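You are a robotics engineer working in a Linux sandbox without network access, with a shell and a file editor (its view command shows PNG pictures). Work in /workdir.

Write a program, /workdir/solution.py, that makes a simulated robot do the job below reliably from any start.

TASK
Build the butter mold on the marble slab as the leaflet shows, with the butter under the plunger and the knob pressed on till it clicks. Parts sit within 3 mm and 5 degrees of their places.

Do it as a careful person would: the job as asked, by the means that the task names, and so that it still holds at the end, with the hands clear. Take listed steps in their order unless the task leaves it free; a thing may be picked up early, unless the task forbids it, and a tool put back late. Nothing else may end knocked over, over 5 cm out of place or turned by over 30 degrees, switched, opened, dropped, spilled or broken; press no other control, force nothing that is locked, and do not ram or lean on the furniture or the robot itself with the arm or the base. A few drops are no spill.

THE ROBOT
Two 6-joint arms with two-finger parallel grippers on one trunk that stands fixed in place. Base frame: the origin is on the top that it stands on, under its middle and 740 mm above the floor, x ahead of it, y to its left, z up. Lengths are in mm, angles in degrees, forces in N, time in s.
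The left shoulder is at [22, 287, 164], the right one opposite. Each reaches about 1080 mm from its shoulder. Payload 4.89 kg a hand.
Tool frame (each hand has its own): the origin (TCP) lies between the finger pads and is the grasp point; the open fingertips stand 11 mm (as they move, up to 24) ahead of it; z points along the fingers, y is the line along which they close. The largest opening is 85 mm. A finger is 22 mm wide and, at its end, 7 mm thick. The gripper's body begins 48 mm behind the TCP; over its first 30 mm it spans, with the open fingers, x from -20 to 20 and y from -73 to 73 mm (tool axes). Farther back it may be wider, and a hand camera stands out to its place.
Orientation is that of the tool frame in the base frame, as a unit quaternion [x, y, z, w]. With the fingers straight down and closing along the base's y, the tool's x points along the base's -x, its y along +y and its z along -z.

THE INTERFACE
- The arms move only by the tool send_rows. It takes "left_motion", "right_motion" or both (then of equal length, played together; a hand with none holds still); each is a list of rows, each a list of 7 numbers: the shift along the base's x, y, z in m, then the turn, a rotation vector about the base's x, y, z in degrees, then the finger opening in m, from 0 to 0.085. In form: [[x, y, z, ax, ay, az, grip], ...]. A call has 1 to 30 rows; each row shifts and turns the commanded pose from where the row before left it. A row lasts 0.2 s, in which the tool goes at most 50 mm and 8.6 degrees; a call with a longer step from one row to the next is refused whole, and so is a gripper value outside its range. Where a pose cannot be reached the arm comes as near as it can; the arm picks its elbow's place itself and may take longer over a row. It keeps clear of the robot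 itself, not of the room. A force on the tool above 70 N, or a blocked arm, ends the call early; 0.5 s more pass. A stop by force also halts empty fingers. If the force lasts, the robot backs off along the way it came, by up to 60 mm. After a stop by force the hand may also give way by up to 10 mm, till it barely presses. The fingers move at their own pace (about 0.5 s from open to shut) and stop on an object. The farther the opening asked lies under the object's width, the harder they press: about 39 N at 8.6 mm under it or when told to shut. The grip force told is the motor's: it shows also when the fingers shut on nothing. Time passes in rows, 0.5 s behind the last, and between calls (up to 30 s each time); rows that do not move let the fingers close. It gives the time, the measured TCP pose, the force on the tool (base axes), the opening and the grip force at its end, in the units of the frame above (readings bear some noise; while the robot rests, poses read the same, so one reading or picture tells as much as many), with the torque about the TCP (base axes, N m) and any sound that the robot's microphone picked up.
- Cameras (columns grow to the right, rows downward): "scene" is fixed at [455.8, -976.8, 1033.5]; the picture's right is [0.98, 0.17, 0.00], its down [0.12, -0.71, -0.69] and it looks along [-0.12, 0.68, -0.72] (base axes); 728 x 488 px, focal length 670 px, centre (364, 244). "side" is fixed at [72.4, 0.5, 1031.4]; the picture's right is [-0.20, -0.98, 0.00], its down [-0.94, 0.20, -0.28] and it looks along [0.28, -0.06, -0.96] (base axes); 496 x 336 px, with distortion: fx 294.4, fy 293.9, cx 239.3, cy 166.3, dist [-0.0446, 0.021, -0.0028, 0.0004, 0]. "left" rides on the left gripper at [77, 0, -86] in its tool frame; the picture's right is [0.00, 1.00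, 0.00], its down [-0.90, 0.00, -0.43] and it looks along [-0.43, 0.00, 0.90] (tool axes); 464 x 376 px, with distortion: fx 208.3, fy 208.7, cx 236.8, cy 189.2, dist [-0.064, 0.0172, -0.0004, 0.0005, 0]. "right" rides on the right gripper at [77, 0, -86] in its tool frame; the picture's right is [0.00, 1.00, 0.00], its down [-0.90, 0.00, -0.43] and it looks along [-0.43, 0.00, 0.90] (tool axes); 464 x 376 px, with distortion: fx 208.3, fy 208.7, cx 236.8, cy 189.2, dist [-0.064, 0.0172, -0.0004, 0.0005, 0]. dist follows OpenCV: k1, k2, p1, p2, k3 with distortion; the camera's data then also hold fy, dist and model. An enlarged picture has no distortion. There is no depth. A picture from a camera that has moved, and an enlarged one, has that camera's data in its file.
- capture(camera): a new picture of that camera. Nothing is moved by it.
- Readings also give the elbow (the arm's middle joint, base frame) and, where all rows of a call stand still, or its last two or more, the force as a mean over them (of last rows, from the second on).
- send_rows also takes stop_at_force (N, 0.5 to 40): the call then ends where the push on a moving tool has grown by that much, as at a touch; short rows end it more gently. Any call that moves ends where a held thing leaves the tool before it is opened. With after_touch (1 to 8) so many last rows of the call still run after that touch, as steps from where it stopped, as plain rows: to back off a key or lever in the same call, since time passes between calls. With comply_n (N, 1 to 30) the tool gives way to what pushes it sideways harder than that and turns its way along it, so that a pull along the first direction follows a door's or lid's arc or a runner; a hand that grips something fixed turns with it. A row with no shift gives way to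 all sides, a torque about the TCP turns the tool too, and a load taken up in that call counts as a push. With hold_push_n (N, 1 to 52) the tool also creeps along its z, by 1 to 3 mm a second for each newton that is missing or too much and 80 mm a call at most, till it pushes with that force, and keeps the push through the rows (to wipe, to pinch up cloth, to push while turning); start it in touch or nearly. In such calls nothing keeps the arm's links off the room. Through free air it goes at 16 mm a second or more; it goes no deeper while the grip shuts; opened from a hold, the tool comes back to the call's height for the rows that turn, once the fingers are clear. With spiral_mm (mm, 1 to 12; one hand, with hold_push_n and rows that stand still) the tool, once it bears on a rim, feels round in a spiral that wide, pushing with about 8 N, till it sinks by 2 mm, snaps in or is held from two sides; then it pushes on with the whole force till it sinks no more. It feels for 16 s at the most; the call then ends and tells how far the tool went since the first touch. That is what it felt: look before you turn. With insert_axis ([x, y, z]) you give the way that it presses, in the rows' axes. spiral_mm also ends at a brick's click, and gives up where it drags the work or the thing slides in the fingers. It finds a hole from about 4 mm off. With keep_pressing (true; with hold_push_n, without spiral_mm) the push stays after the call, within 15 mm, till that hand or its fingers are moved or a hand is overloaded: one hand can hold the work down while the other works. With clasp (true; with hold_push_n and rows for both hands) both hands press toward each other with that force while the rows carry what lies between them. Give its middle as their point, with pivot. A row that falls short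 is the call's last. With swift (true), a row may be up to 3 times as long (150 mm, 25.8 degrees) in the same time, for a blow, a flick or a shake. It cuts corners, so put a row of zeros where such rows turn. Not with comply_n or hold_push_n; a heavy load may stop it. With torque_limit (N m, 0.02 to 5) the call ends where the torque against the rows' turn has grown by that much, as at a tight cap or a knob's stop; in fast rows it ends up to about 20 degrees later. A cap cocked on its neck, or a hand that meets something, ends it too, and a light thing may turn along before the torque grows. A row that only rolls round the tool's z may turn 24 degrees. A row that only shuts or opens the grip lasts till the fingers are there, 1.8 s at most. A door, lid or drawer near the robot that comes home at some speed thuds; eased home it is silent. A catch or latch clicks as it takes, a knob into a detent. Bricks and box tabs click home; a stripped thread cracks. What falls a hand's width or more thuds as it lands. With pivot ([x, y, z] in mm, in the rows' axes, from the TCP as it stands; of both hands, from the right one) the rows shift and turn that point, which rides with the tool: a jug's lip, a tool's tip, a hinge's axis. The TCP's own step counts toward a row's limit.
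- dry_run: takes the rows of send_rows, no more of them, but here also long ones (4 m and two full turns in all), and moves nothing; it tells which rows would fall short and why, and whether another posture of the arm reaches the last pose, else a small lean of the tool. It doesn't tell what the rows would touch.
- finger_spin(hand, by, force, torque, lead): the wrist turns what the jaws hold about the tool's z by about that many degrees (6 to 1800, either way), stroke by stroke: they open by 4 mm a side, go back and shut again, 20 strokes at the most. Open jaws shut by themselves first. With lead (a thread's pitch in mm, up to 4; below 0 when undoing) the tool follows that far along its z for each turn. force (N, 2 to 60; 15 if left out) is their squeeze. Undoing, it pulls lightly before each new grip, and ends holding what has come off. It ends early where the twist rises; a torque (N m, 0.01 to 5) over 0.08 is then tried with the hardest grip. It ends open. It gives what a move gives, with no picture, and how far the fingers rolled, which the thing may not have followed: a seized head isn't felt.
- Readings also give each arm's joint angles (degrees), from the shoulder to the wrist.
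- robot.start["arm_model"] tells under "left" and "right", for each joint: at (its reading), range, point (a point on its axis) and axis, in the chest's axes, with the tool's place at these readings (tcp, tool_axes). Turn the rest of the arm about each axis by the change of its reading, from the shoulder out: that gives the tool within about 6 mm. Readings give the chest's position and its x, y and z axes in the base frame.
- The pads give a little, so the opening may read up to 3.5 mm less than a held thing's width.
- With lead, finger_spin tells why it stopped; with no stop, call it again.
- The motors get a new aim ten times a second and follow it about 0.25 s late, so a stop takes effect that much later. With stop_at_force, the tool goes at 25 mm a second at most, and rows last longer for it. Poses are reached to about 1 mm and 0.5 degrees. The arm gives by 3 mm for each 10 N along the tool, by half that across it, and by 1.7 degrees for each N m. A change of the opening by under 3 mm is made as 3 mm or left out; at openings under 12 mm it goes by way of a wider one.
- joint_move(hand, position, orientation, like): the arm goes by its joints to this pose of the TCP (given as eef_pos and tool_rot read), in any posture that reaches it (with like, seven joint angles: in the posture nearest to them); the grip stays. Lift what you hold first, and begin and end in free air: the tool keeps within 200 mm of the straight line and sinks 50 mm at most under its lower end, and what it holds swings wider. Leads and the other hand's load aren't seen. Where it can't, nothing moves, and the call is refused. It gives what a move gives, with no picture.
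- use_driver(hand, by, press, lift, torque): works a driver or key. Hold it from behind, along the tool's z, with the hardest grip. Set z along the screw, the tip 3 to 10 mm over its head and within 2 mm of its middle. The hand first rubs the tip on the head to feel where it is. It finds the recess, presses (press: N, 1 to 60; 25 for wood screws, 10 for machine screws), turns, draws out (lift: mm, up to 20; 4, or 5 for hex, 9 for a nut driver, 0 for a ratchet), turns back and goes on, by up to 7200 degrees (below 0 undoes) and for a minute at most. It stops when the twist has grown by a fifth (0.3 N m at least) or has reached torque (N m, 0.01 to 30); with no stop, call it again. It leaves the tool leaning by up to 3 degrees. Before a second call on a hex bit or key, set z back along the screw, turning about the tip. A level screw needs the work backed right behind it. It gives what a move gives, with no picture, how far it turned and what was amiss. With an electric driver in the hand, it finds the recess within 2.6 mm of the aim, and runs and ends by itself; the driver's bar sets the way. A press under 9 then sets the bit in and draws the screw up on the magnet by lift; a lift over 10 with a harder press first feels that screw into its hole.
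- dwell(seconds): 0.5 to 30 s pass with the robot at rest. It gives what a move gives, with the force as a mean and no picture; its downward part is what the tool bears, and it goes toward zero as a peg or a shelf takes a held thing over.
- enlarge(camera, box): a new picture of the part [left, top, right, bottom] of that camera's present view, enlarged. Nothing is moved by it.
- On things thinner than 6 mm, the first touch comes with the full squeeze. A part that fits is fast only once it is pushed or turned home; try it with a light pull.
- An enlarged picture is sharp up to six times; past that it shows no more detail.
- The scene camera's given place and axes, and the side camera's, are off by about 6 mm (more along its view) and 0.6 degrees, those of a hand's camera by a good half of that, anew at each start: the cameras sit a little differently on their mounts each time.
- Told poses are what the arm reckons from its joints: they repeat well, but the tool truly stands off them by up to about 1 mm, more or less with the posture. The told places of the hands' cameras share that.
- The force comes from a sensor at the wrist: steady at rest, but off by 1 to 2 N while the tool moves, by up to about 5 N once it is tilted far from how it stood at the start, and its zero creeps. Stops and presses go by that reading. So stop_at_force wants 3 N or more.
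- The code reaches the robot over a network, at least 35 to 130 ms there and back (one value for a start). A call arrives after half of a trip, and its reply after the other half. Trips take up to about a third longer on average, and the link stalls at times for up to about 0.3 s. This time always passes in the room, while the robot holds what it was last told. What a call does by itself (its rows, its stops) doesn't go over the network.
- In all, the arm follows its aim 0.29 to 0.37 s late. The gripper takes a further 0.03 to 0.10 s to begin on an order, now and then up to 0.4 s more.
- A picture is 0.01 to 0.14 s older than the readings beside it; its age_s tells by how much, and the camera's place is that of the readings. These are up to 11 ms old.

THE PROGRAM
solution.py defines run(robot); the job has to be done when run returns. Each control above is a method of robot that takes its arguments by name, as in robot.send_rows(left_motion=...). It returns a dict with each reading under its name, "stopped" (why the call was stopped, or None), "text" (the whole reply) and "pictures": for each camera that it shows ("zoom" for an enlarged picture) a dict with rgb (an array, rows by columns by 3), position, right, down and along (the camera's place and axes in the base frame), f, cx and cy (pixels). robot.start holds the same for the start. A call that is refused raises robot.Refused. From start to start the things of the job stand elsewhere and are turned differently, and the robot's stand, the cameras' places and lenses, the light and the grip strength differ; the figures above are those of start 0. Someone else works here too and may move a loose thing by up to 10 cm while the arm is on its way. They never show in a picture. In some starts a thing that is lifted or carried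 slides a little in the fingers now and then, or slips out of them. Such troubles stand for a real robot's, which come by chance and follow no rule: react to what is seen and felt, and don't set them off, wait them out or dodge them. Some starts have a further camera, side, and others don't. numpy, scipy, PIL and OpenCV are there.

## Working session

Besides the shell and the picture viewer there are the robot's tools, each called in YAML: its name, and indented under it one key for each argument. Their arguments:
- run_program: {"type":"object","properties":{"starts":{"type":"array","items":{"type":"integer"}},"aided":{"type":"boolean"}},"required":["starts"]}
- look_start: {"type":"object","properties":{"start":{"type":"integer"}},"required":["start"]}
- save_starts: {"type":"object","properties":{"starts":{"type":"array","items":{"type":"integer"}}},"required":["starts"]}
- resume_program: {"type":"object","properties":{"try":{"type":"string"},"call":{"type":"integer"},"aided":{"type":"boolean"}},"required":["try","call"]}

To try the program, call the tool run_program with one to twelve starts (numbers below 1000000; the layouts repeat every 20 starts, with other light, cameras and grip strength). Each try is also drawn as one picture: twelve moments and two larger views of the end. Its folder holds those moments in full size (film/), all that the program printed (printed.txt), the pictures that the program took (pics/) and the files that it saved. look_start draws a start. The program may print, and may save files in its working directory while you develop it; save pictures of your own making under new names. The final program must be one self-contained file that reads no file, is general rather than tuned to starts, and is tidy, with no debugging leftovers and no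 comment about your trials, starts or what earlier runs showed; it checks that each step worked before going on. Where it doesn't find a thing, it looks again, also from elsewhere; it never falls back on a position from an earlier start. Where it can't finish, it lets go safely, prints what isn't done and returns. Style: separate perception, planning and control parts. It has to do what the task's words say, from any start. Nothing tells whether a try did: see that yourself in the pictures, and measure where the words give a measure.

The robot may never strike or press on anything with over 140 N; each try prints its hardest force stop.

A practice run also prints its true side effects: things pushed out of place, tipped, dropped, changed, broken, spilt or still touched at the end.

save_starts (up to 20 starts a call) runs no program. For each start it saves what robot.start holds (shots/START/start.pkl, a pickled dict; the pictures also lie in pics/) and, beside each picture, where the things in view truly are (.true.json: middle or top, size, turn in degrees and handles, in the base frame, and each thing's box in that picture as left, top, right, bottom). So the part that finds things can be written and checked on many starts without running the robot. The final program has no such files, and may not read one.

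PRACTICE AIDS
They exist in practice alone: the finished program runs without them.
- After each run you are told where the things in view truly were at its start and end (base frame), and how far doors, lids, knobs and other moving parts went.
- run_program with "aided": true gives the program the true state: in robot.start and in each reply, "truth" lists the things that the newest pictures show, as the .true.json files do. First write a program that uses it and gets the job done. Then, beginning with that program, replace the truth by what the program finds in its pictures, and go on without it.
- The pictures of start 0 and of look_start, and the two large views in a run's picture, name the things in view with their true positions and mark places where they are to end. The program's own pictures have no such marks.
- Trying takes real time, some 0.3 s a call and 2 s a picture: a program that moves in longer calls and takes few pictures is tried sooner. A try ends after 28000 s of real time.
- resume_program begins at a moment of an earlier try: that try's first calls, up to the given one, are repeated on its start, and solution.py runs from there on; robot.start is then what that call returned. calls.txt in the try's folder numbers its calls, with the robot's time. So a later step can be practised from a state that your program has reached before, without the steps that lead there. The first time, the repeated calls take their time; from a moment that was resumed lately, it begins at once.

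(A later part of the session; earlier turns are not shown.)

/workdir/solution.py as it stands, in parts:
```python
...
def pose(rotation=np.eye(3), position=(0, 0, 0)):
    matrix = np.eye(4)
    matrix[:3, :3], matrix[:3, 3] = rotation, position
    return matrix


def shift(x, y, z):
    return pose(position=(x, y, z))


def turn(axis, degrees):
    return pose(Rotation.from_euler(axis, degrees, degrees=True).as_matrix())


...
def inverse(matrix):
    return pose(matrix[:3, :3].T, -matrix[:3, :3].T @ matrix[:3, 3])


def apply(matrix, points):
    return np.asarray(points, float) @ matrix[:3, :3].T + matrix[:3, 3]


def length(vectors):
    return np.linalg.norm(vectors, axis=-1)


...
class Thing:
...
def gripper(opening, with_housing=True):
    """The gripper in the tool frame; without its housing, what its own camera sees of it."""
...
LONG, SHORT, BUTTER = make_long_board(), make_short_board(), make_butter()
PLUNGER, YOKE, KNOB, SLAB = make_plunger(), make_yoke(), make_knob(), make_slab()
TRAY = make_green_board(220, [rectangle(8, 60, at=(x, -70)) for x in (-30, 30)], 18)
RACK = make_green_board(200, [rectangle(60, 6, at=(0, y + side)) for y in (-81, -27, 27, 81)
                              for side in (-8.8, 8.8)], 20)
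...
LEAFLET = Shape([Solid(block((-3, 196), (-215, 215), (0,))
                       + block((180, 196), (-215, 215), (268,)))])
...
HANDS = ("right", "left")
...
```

View /tmp/m.png

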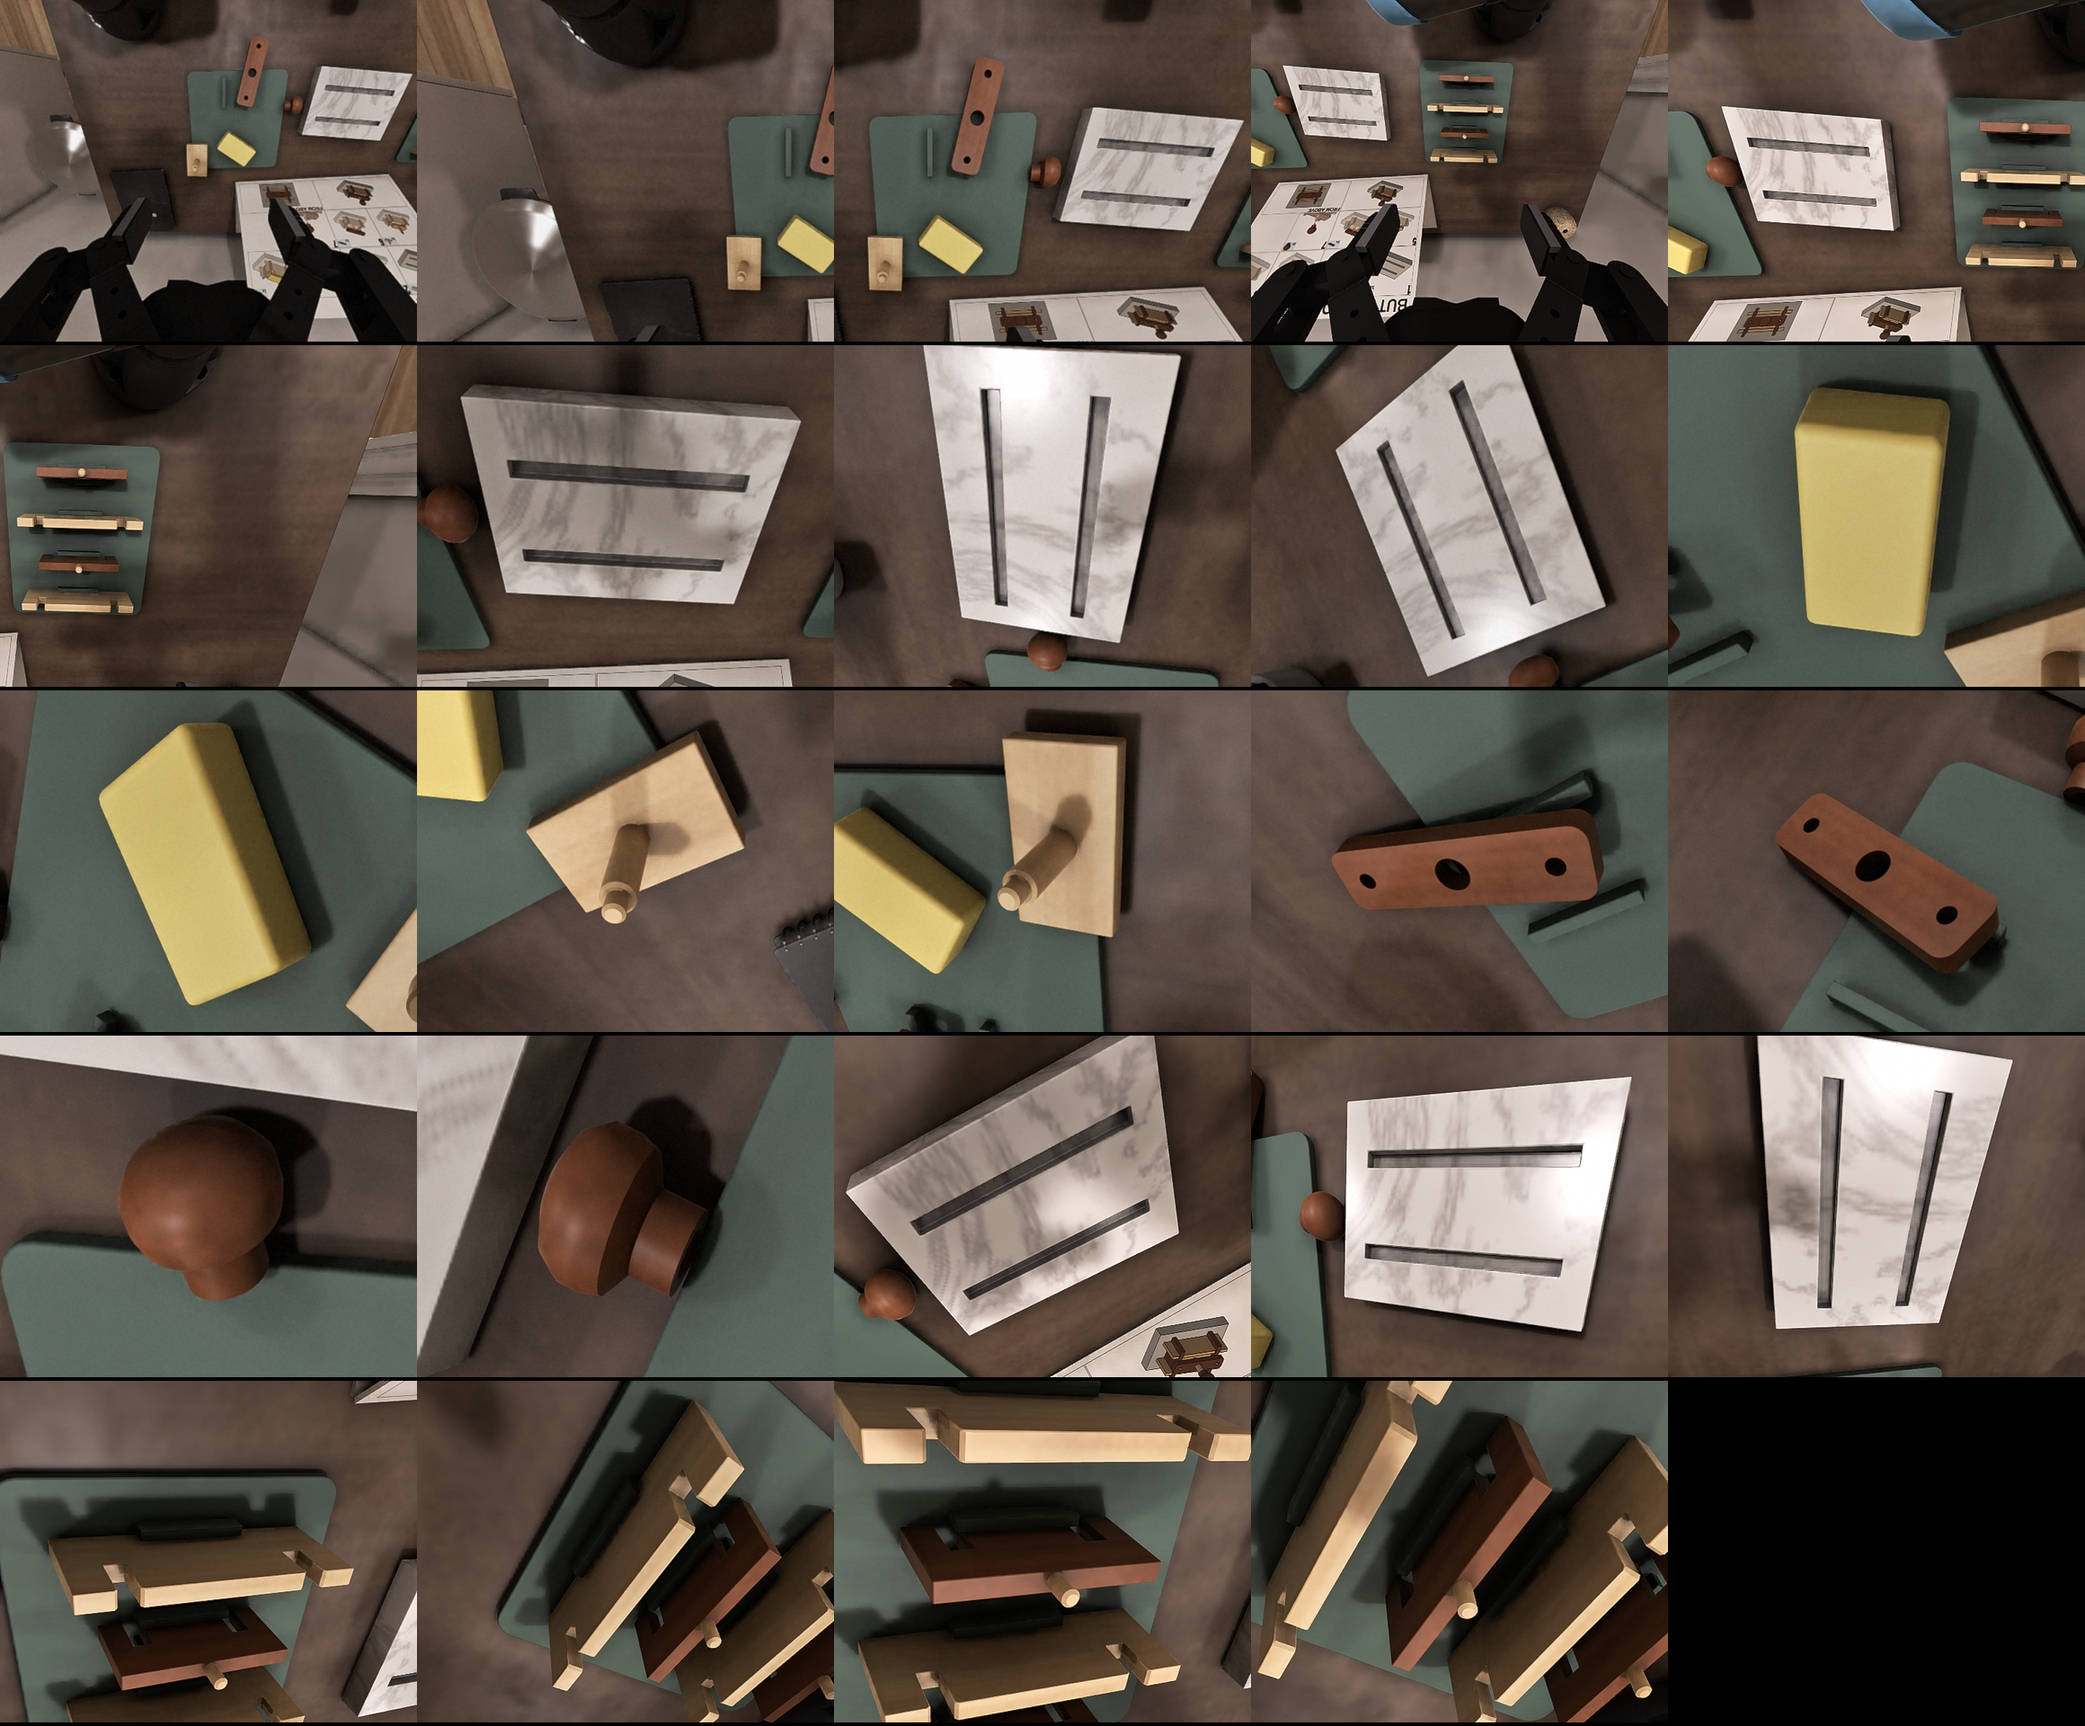

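```bash
cd /workdir && python3 - <<'E'
import pickle,glob
from PIL import Image
fs=sorted(glob.glob('runs/00[78]_start*/D.pkl'),key=lambda f:int(f.split('start')[1].split('/')[0]))
cols=4;w,h=464,250
M=Image.new('RGB',(w*cols,h*8))
for i,f in enumerate(fs):
    D=pickle.load(open(f,'rb'))
    for j,k in enumerate(('wide_right','wide_left')):
        n=2*i+j
        M.paste(Image.fromarray(D[k]['rgb'][:250]),(n%cols*w,n//cols*h))
    print(f,D['wide_right']['f'],D['wide_left']['f'],D['wide_right']['cx'],D['wide_right']['cy'],D['wide_right']['rgb'].shape)
M.save('/tmp/m.png')
s=pickle.load(open('shots/4/start.pkl','rb'))
print({k:v for k,v in s['pictures']['right'].items() if k!='rgb'})
E
```

```text
runs/007_start20/D.pkl 196.4 196.4 237.1 190.8 (380, 464, 3)
runs/008_start21/D.pkl 196.4 196.4 237.1 190.8 (380, 464, 3)
runs/008_start22/D.pkl 196.4 196.4 237.1 190.8 (380, 464, 3)
runs/008_start23/D.pkl 196.4 196.4 237.1 190.8 (380, 464, 3)
runs/007_start24/D.pkl 196.4 196.4 237.1 190.8 (380, 464, 3)
runs/008_start25/D.pkl 196.4 196.4 237.1 190.8 (380, 464, 3)
runs/008_start26/D.pkl 196.4 196.4 237.1 190.8 (380, 464, 3)
runs/007_start28/D.pkl 196.4 196.4 237.1 190.8 (380, 464, 3)
runs/008_start29/D.pkl 196.4 196.4 237.1 190.8 (380, 464, 3)
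runs/008_start30/D.pkl 196.4 196.4 237.1 190.8 (380, 464, 3)
runs/008_start31/D.pkl 196.4 196.4 237.1 190.8 (380, 464, 3)
runs/008_start33/D.pkl 196.4 196.4 237.1 190.8 (380, 464, 3)
runs/008_start35/D.pkl 196.4 196.4 237.1 190.8 (380, 464, 3)
runs/008_start36/D.pkl 196.4 196.4 237.1 190.8 (380, 464, 3)
runs/007_start37/D.pkl 196.4 196.4 237.1 190.8 (380, 464, 3)
runs/008_start39/D.pkl 196.4 196.4 237.1 190.8 (380, 464, 3)
{'position': array([480.4, -61.3, 335. ]), 'right': array([ 0.e+00,  1.e+00, -1.e-04]), 'down': array([ 9.026e-01, -1.000e-04,  4.306e-01]), 'along': array([ 0.4306, -0.    , -0.9026]), 'f': 208.3, 'cx': 236.8, 'cy': 189.2, 'fy': 208.7, 'dist': array([-0.064 ,  0.0172, -0.0004,  0.0005,  0.    ]), 'model': 'radial', 'age_s': 0.05}
```

View /tmp/m.png

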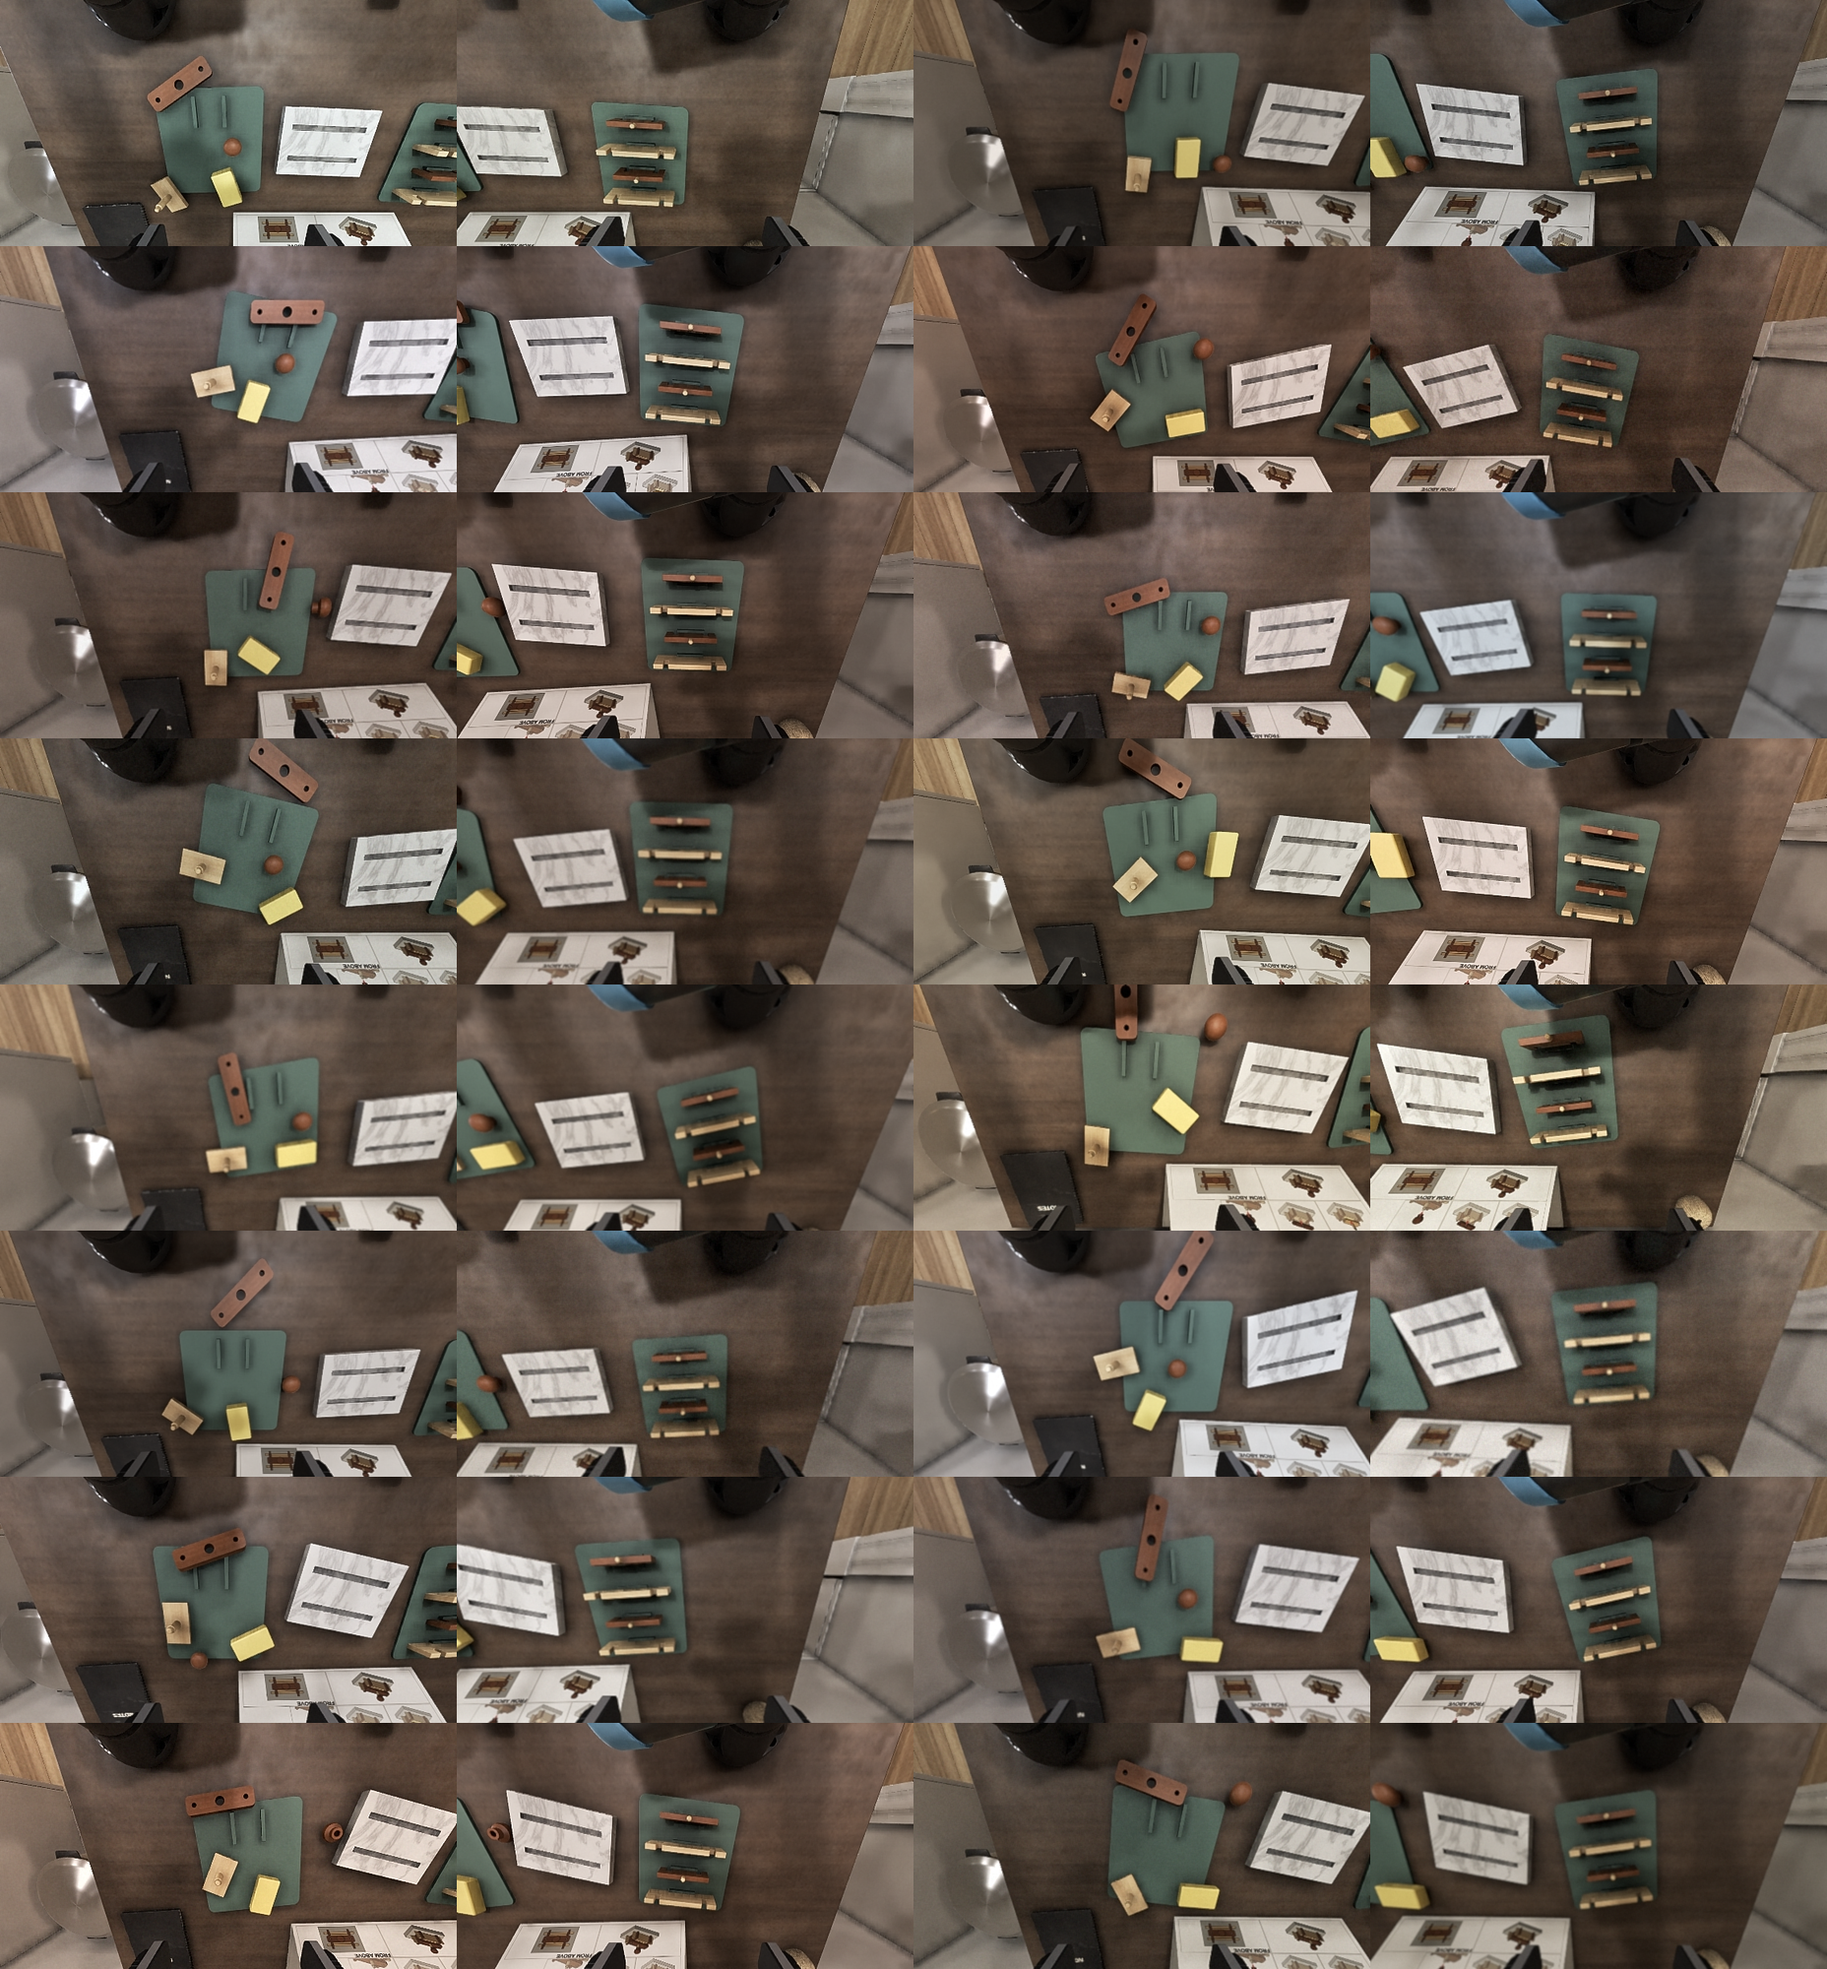

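```bash
cd /workdir && cat > dev/col0.py <<'E'
import sys,pickle,glob; sys.path.insert(0,'/workdir')
from solution import *
SH={'marble slab':SLAB,'long mold board':LONG,'short mold board':SHORT,'cold butter block':BUTTER,'butter plunger':PLUNGER,'mold yoke':YOKE,'plunger knob':KNOB,'green rack board':RACK,'green parts board':TRAY}
def cam(P): return pose(Rotation.from_matrix(np.c_[P['right'],P['down'],P['along']]).as_matrix(),P['position'])
def sil(P,th,only=None):
    m=np.zeros(P['rgb'].shape[:2],np.uint8); T=inverse(cam(P))@th.pose
    for s in th.shape.solids:
        if only and s.colour!=only: continue
        d=apply(T,s.corners); 
        if d[:,2].min()<5: continue
        u=np.array([P['cx'],P['cy']])+P['f']*d[:,:2]/d[:,2:]
        cv2.fillConvexPoly(m,cv2.convexHull(u.round().astype(np.int32)),1)
    return m
out={k:[] for k in ('light','dark','butter','white','green','table')}
rng=np.random.default_rng(0)
for f in sorted(glob.glob('runs/00[78]_start*/D.pkl')):
    D=pickle.load(open(f,'rb'))
    names=[t['name'] for t in D['truth']]
    th=[(Thing(t['name'],SH[t['name']],shift(*t['centre'])@turn('z',t['yaw'])@shift(*-SH[t['name']].centre)),t['tilt']) for t in D['truth'] if t['name'] in SH]
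    lf=[t for t in D['truth'] if 'leaflet' in t['name']][0]
    L=Thing('lf',LEAFLET,shift(lf['centre'][0],lf['centre'][1],0)@turn('z',lf['yaw']+90)@shift(-96,0,0))
    G={}
    for h in HANDS:
        im=D['wide_'+h]['rgb'][:230].reshape(-1,3).astype(float); b=im.min(1); sel=(b>np.percentile(b,95))&(im.max(1)<252); w=np.median(im[sel],0); G[h]=w
    print(f,G, (inverse(D['half0_left']['tool'])@cam(D['half0_left']))[:3].round(3).tolist() if '20' in f else '')
    for k,P in D.items():
        if k=='truth' or k.startswith('half'): continue
        im=cv2.GaussianBlur(P['rgb'].astype(np.float32),(0,0),1)/G[P['hand']]*200
        px=P['f']/300; e=max(3,int(2*7*px))|1; K=np.ones((e,e),np.uint8)
        S=[sil(P,t) for t,_ in th]; Dl=[cv2.dilate(s,K) for s in S]
        fing=cv2.dilate(sil(P,Thing('g',gripper(85,False),P['tool'])),K)
        eye=np.array(P['position'])
        for i,(t,tilt) in enumerate(th):
            if tilt>8 or (names.count(t.name)>1 and 'board' not in t.name): continue
            m=cv2.erode(S[i],K if t.shape not in (LONG,SHORT) else np.ones((e*2//3|1,)*2,np.uint8))>0
            for j,(o,_) in enumerate(th):
                if j!=i and (o.shape.colour!='green') and (t.shape.colour=='green' or length(o.centre-eye)<length(t.centre-eye)+10): m&=Dl[j]==0
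            m&=fing==0
            p=im[m]
            if len(p): out[t.shape.colour].append(p[rng.integers(len(p),size=min(len(p),300))])
        v,u=np.mgrid[:im.shape[0],:im.shape[1]]; r=np.dstack([(u-P['cx'])/P['f'],(v-P['cy'])/P['f'],np.ones(u.shape)])@cam(P)[:3,:3].T
        X=eye+r*(-eye[2]/r[...,2:]); m=(r[...,2]<0)&(X[...,0]>130)&(X[...,0]<lf['centre'][0]-115)&(abs(X[...,1])<450)&(fing==0)
        for d in Dl: m&=cv2.dilate(d,K)==0
        p=im[m]
        if len(p): out['table'].append(p[rng.integers(len(p),size=min(len(p),600))])
out={k:np.concatenate(v) for k,v in out.items()}; pickle.dump(out,open('dev/cols.pkl','wb'))
M=np.full((600,1800,3),255,np.uint8); C=dict(light=(230,160,60),dark=(200,0,0),butter=(200,200,0),white=(150,150,255),green=(0,150,0),table=(0,0,0))
for k,p in out.items():
    p=p[rng.integers(len(p),size=12000)]; l=np.log(p+6); a=l[:,0]-l[:,1]; b=l[:,1]-l[:,2]; L=l[:,1]
    for n,(x,y) in enumerate((((a+.5)*400,(b+.3)*400),((a+.5)*400,(L-2)*150),((b+.3)*400,(L-2)*150))):
        M[599-y.clip(0,599).astype(int),n*600+x.clip(0,599).astype(int)]=C[k]
cv2.imwrite('/tmp/m.png',M[...,::-1])
E
export OMP_NUM_THREADS=1; python3 dev/col0.py
```

```text
runs/007_start20/D.pkl {'right': array([228., 232., 230.]), 'left': array([212., 212., 205.])} [[0.002, -0.903, -0.43, 76.275], [1.0, 0.001, 0.001, 0.495], [-0.0, -0.43, 0.903, -86.148]]
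runs/007_start24/D.pkl {'right': array([197., 188., 182.]), 'left': array([214., 202., 195.])} 
runs/007_start28/D.pkl {'right': array([216., 212., 202.]), 'left': array([228., 214., 205.])} 
runs/007_start37/D.pkl {'right': array([227., 213., 202.]), 'left': array([219., 208., 200.])} 
runs/008_start21/D.pkl {'right': array([185., 178., 170.]), 'left': array([195., 193., 191.])} 
runs/008_start22/D.pkl {'right': array([232., 229., 233.]), 'left': array([220., 215., 214.])} 
runs/008_start23/D.pkl {'right': array([217., 200., 191.]), 'left': array([205., 190., 181.])} 
runs/008_start25/D.pkl {'right': array([216., 203., 197.]), 'left': array([199., 205., 211.])} 
runs/008_start26/D.pkl {'right': array([201., 201., 196.]), 'left': array([198., 189., 181.])} 
runs/008_start29/D.pkl {'right': array([209., 203., 196.]), 'left': array([206., 197., 188.])} 
runs/008_start30/D.pkl {'right': array([232., 225., 212.]), 'left': array([236., 232., 222.])} 
runs/008_start31/D.pkl {'right': array([203., 198., 195.]), 'left': array([209., 202., 195.])} 
runs/008_start33/D.pkl {'right': array([218., 218., 221.]), 'left': array([226., 221., 216.])} 
runs/008_start35/D.pkl {'right': array([218., 213., 209.]), 'left': array([223., 219., 215.])} 
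runs/008_start36/D.pkl {'right': array([209., 204., 202.]), 'left': array([213., 206., 200.])} 
runs/008_start39/D.pkl {'right': array([201., 196., 187.]), 'left': array([185., 178., 167.])} 
```

View /tmp/m.png

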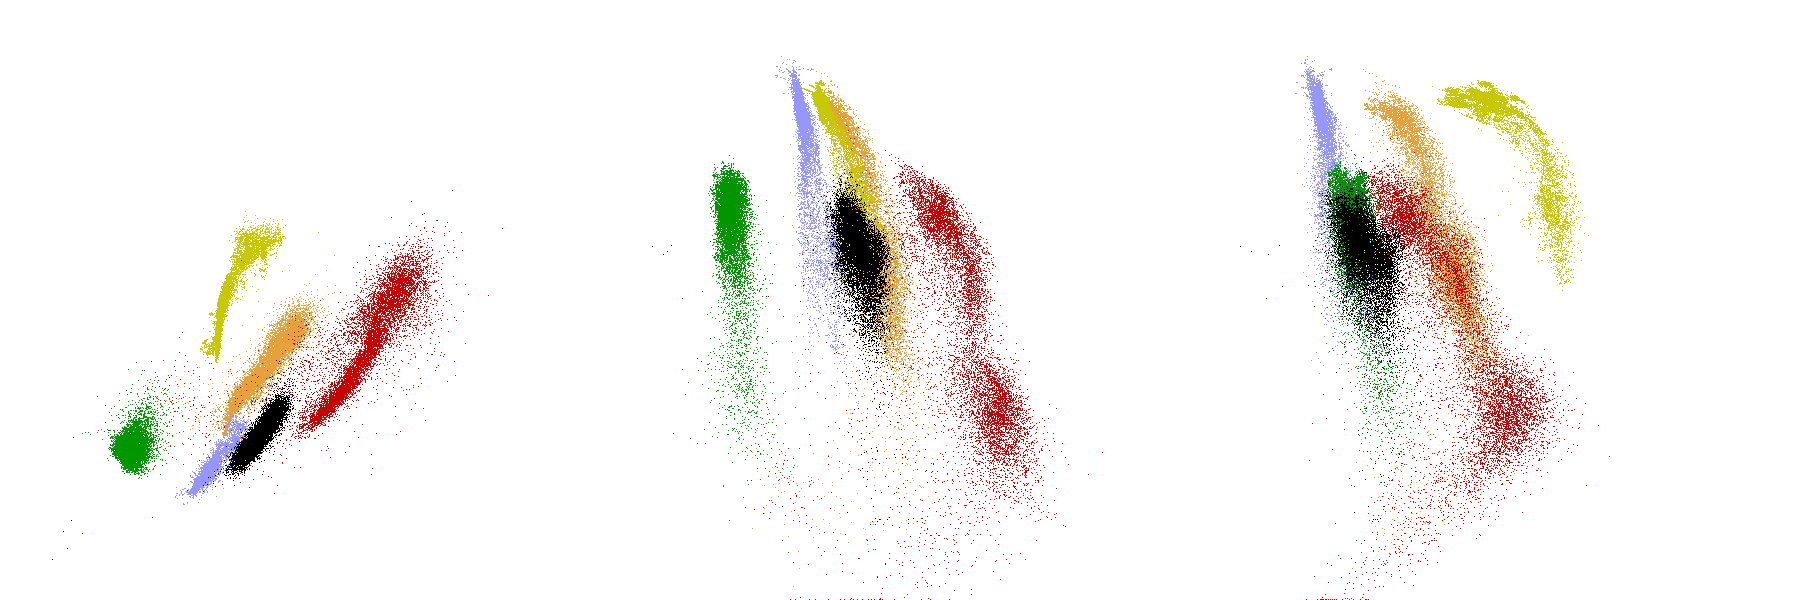

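```bash
cd /workdir && cat > dev/col1.py <<'E'
import pickle,numpy as np
out=pickle.load(open('dev/cols.pkl','rb'))
knots=np.array([12,35,80,140,210])
T={}
for k,p in out.items():
    l=np.log(p+6); a=l[:,0]-l[:,1]; b=l[:,1]-l[:,2]; g=p[:,1]
    rows=[]
    for q in knots:
        s=abs(np.log((g+6)/(q+6)))<.15
        if s.sum()>60: rows.append((q,np.median(a[s]).round(2),np.median(b[s]).round(2),s.sum(),np.std(a[s]).round(3),np.std(b[s]).round(3),np.corrcoef(a[s],b[s])[0,1].round(2)))
    print(k,np.percentile(g,[.5,5,50,95,99.5]).round()); [print('   ',*r) for r in rows]
E
python3 dev/col1.py
```

```text
light [  8.  31.  79. 188. 207.]
    12 0.16 0.32 557 0.15 0.087 0.83
    35 0.23 0.39 5555 0.036 0.037 0.6
    80 0.18 0.3 10149 0.048 0.049 0.87
    140 0.14 0.24 9933 0.027 0.033 0.79
    210 0.08 0.18 6015 0.018 0.031 0.79
dark [  3.  11.  41. 104. 123.]
    12 0.5 0.42 5924 0.12 0.078 0.66
    35 0.43 0.39 4832 0.089 0.084 0.81
    80 0.36 0.23 15487 0.053 0.054 0.69
    140 0.26 0.17 556 0.056 0.036 -0.29
butter [ 58.  80. 192. 215. 226.]
    80 0.15 0.59 2563 0.031 0.032 0.28
    140 0.11 0.55 2456 0.022 0.036 0.71
    210 0.05 0.41 16505 0.011 0.046 0.79
white [ 32.  56. 180. 218. 248.]
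    35 0.09 0.13 667 0.033 0.047 0.63
    80 0.06 0.06 4305 0.031 0.04 0.86
    140 0.02 0.02 6737 0.014 0.019 0.73
    210 -0.0 -0.0 25039 0.007 0.009 0.63
green [ 15.  34.  90. 115. 125.]
    12 -0.11 0.19 405 0.065 0.061 0.36
    35 -0.15 0.13 3022 0.039 0.034 0.25
    80 -0.17 0.07 42581 0.021 0.021 -0.07
    140 -0.18 0.05 2308 0.023 0.026 0.51
table [ 21.  43.  70.  95. 109.]
    12 0.19 0.18 285 0.061 0.058 0.66
    35 0.18 0.16 5878 0.028 0.04 0.74
    80 0.14 0.09 89280 0.03 0.036 0.85
    140 0.12 0.09 111 0.017 0.034 0.84
```

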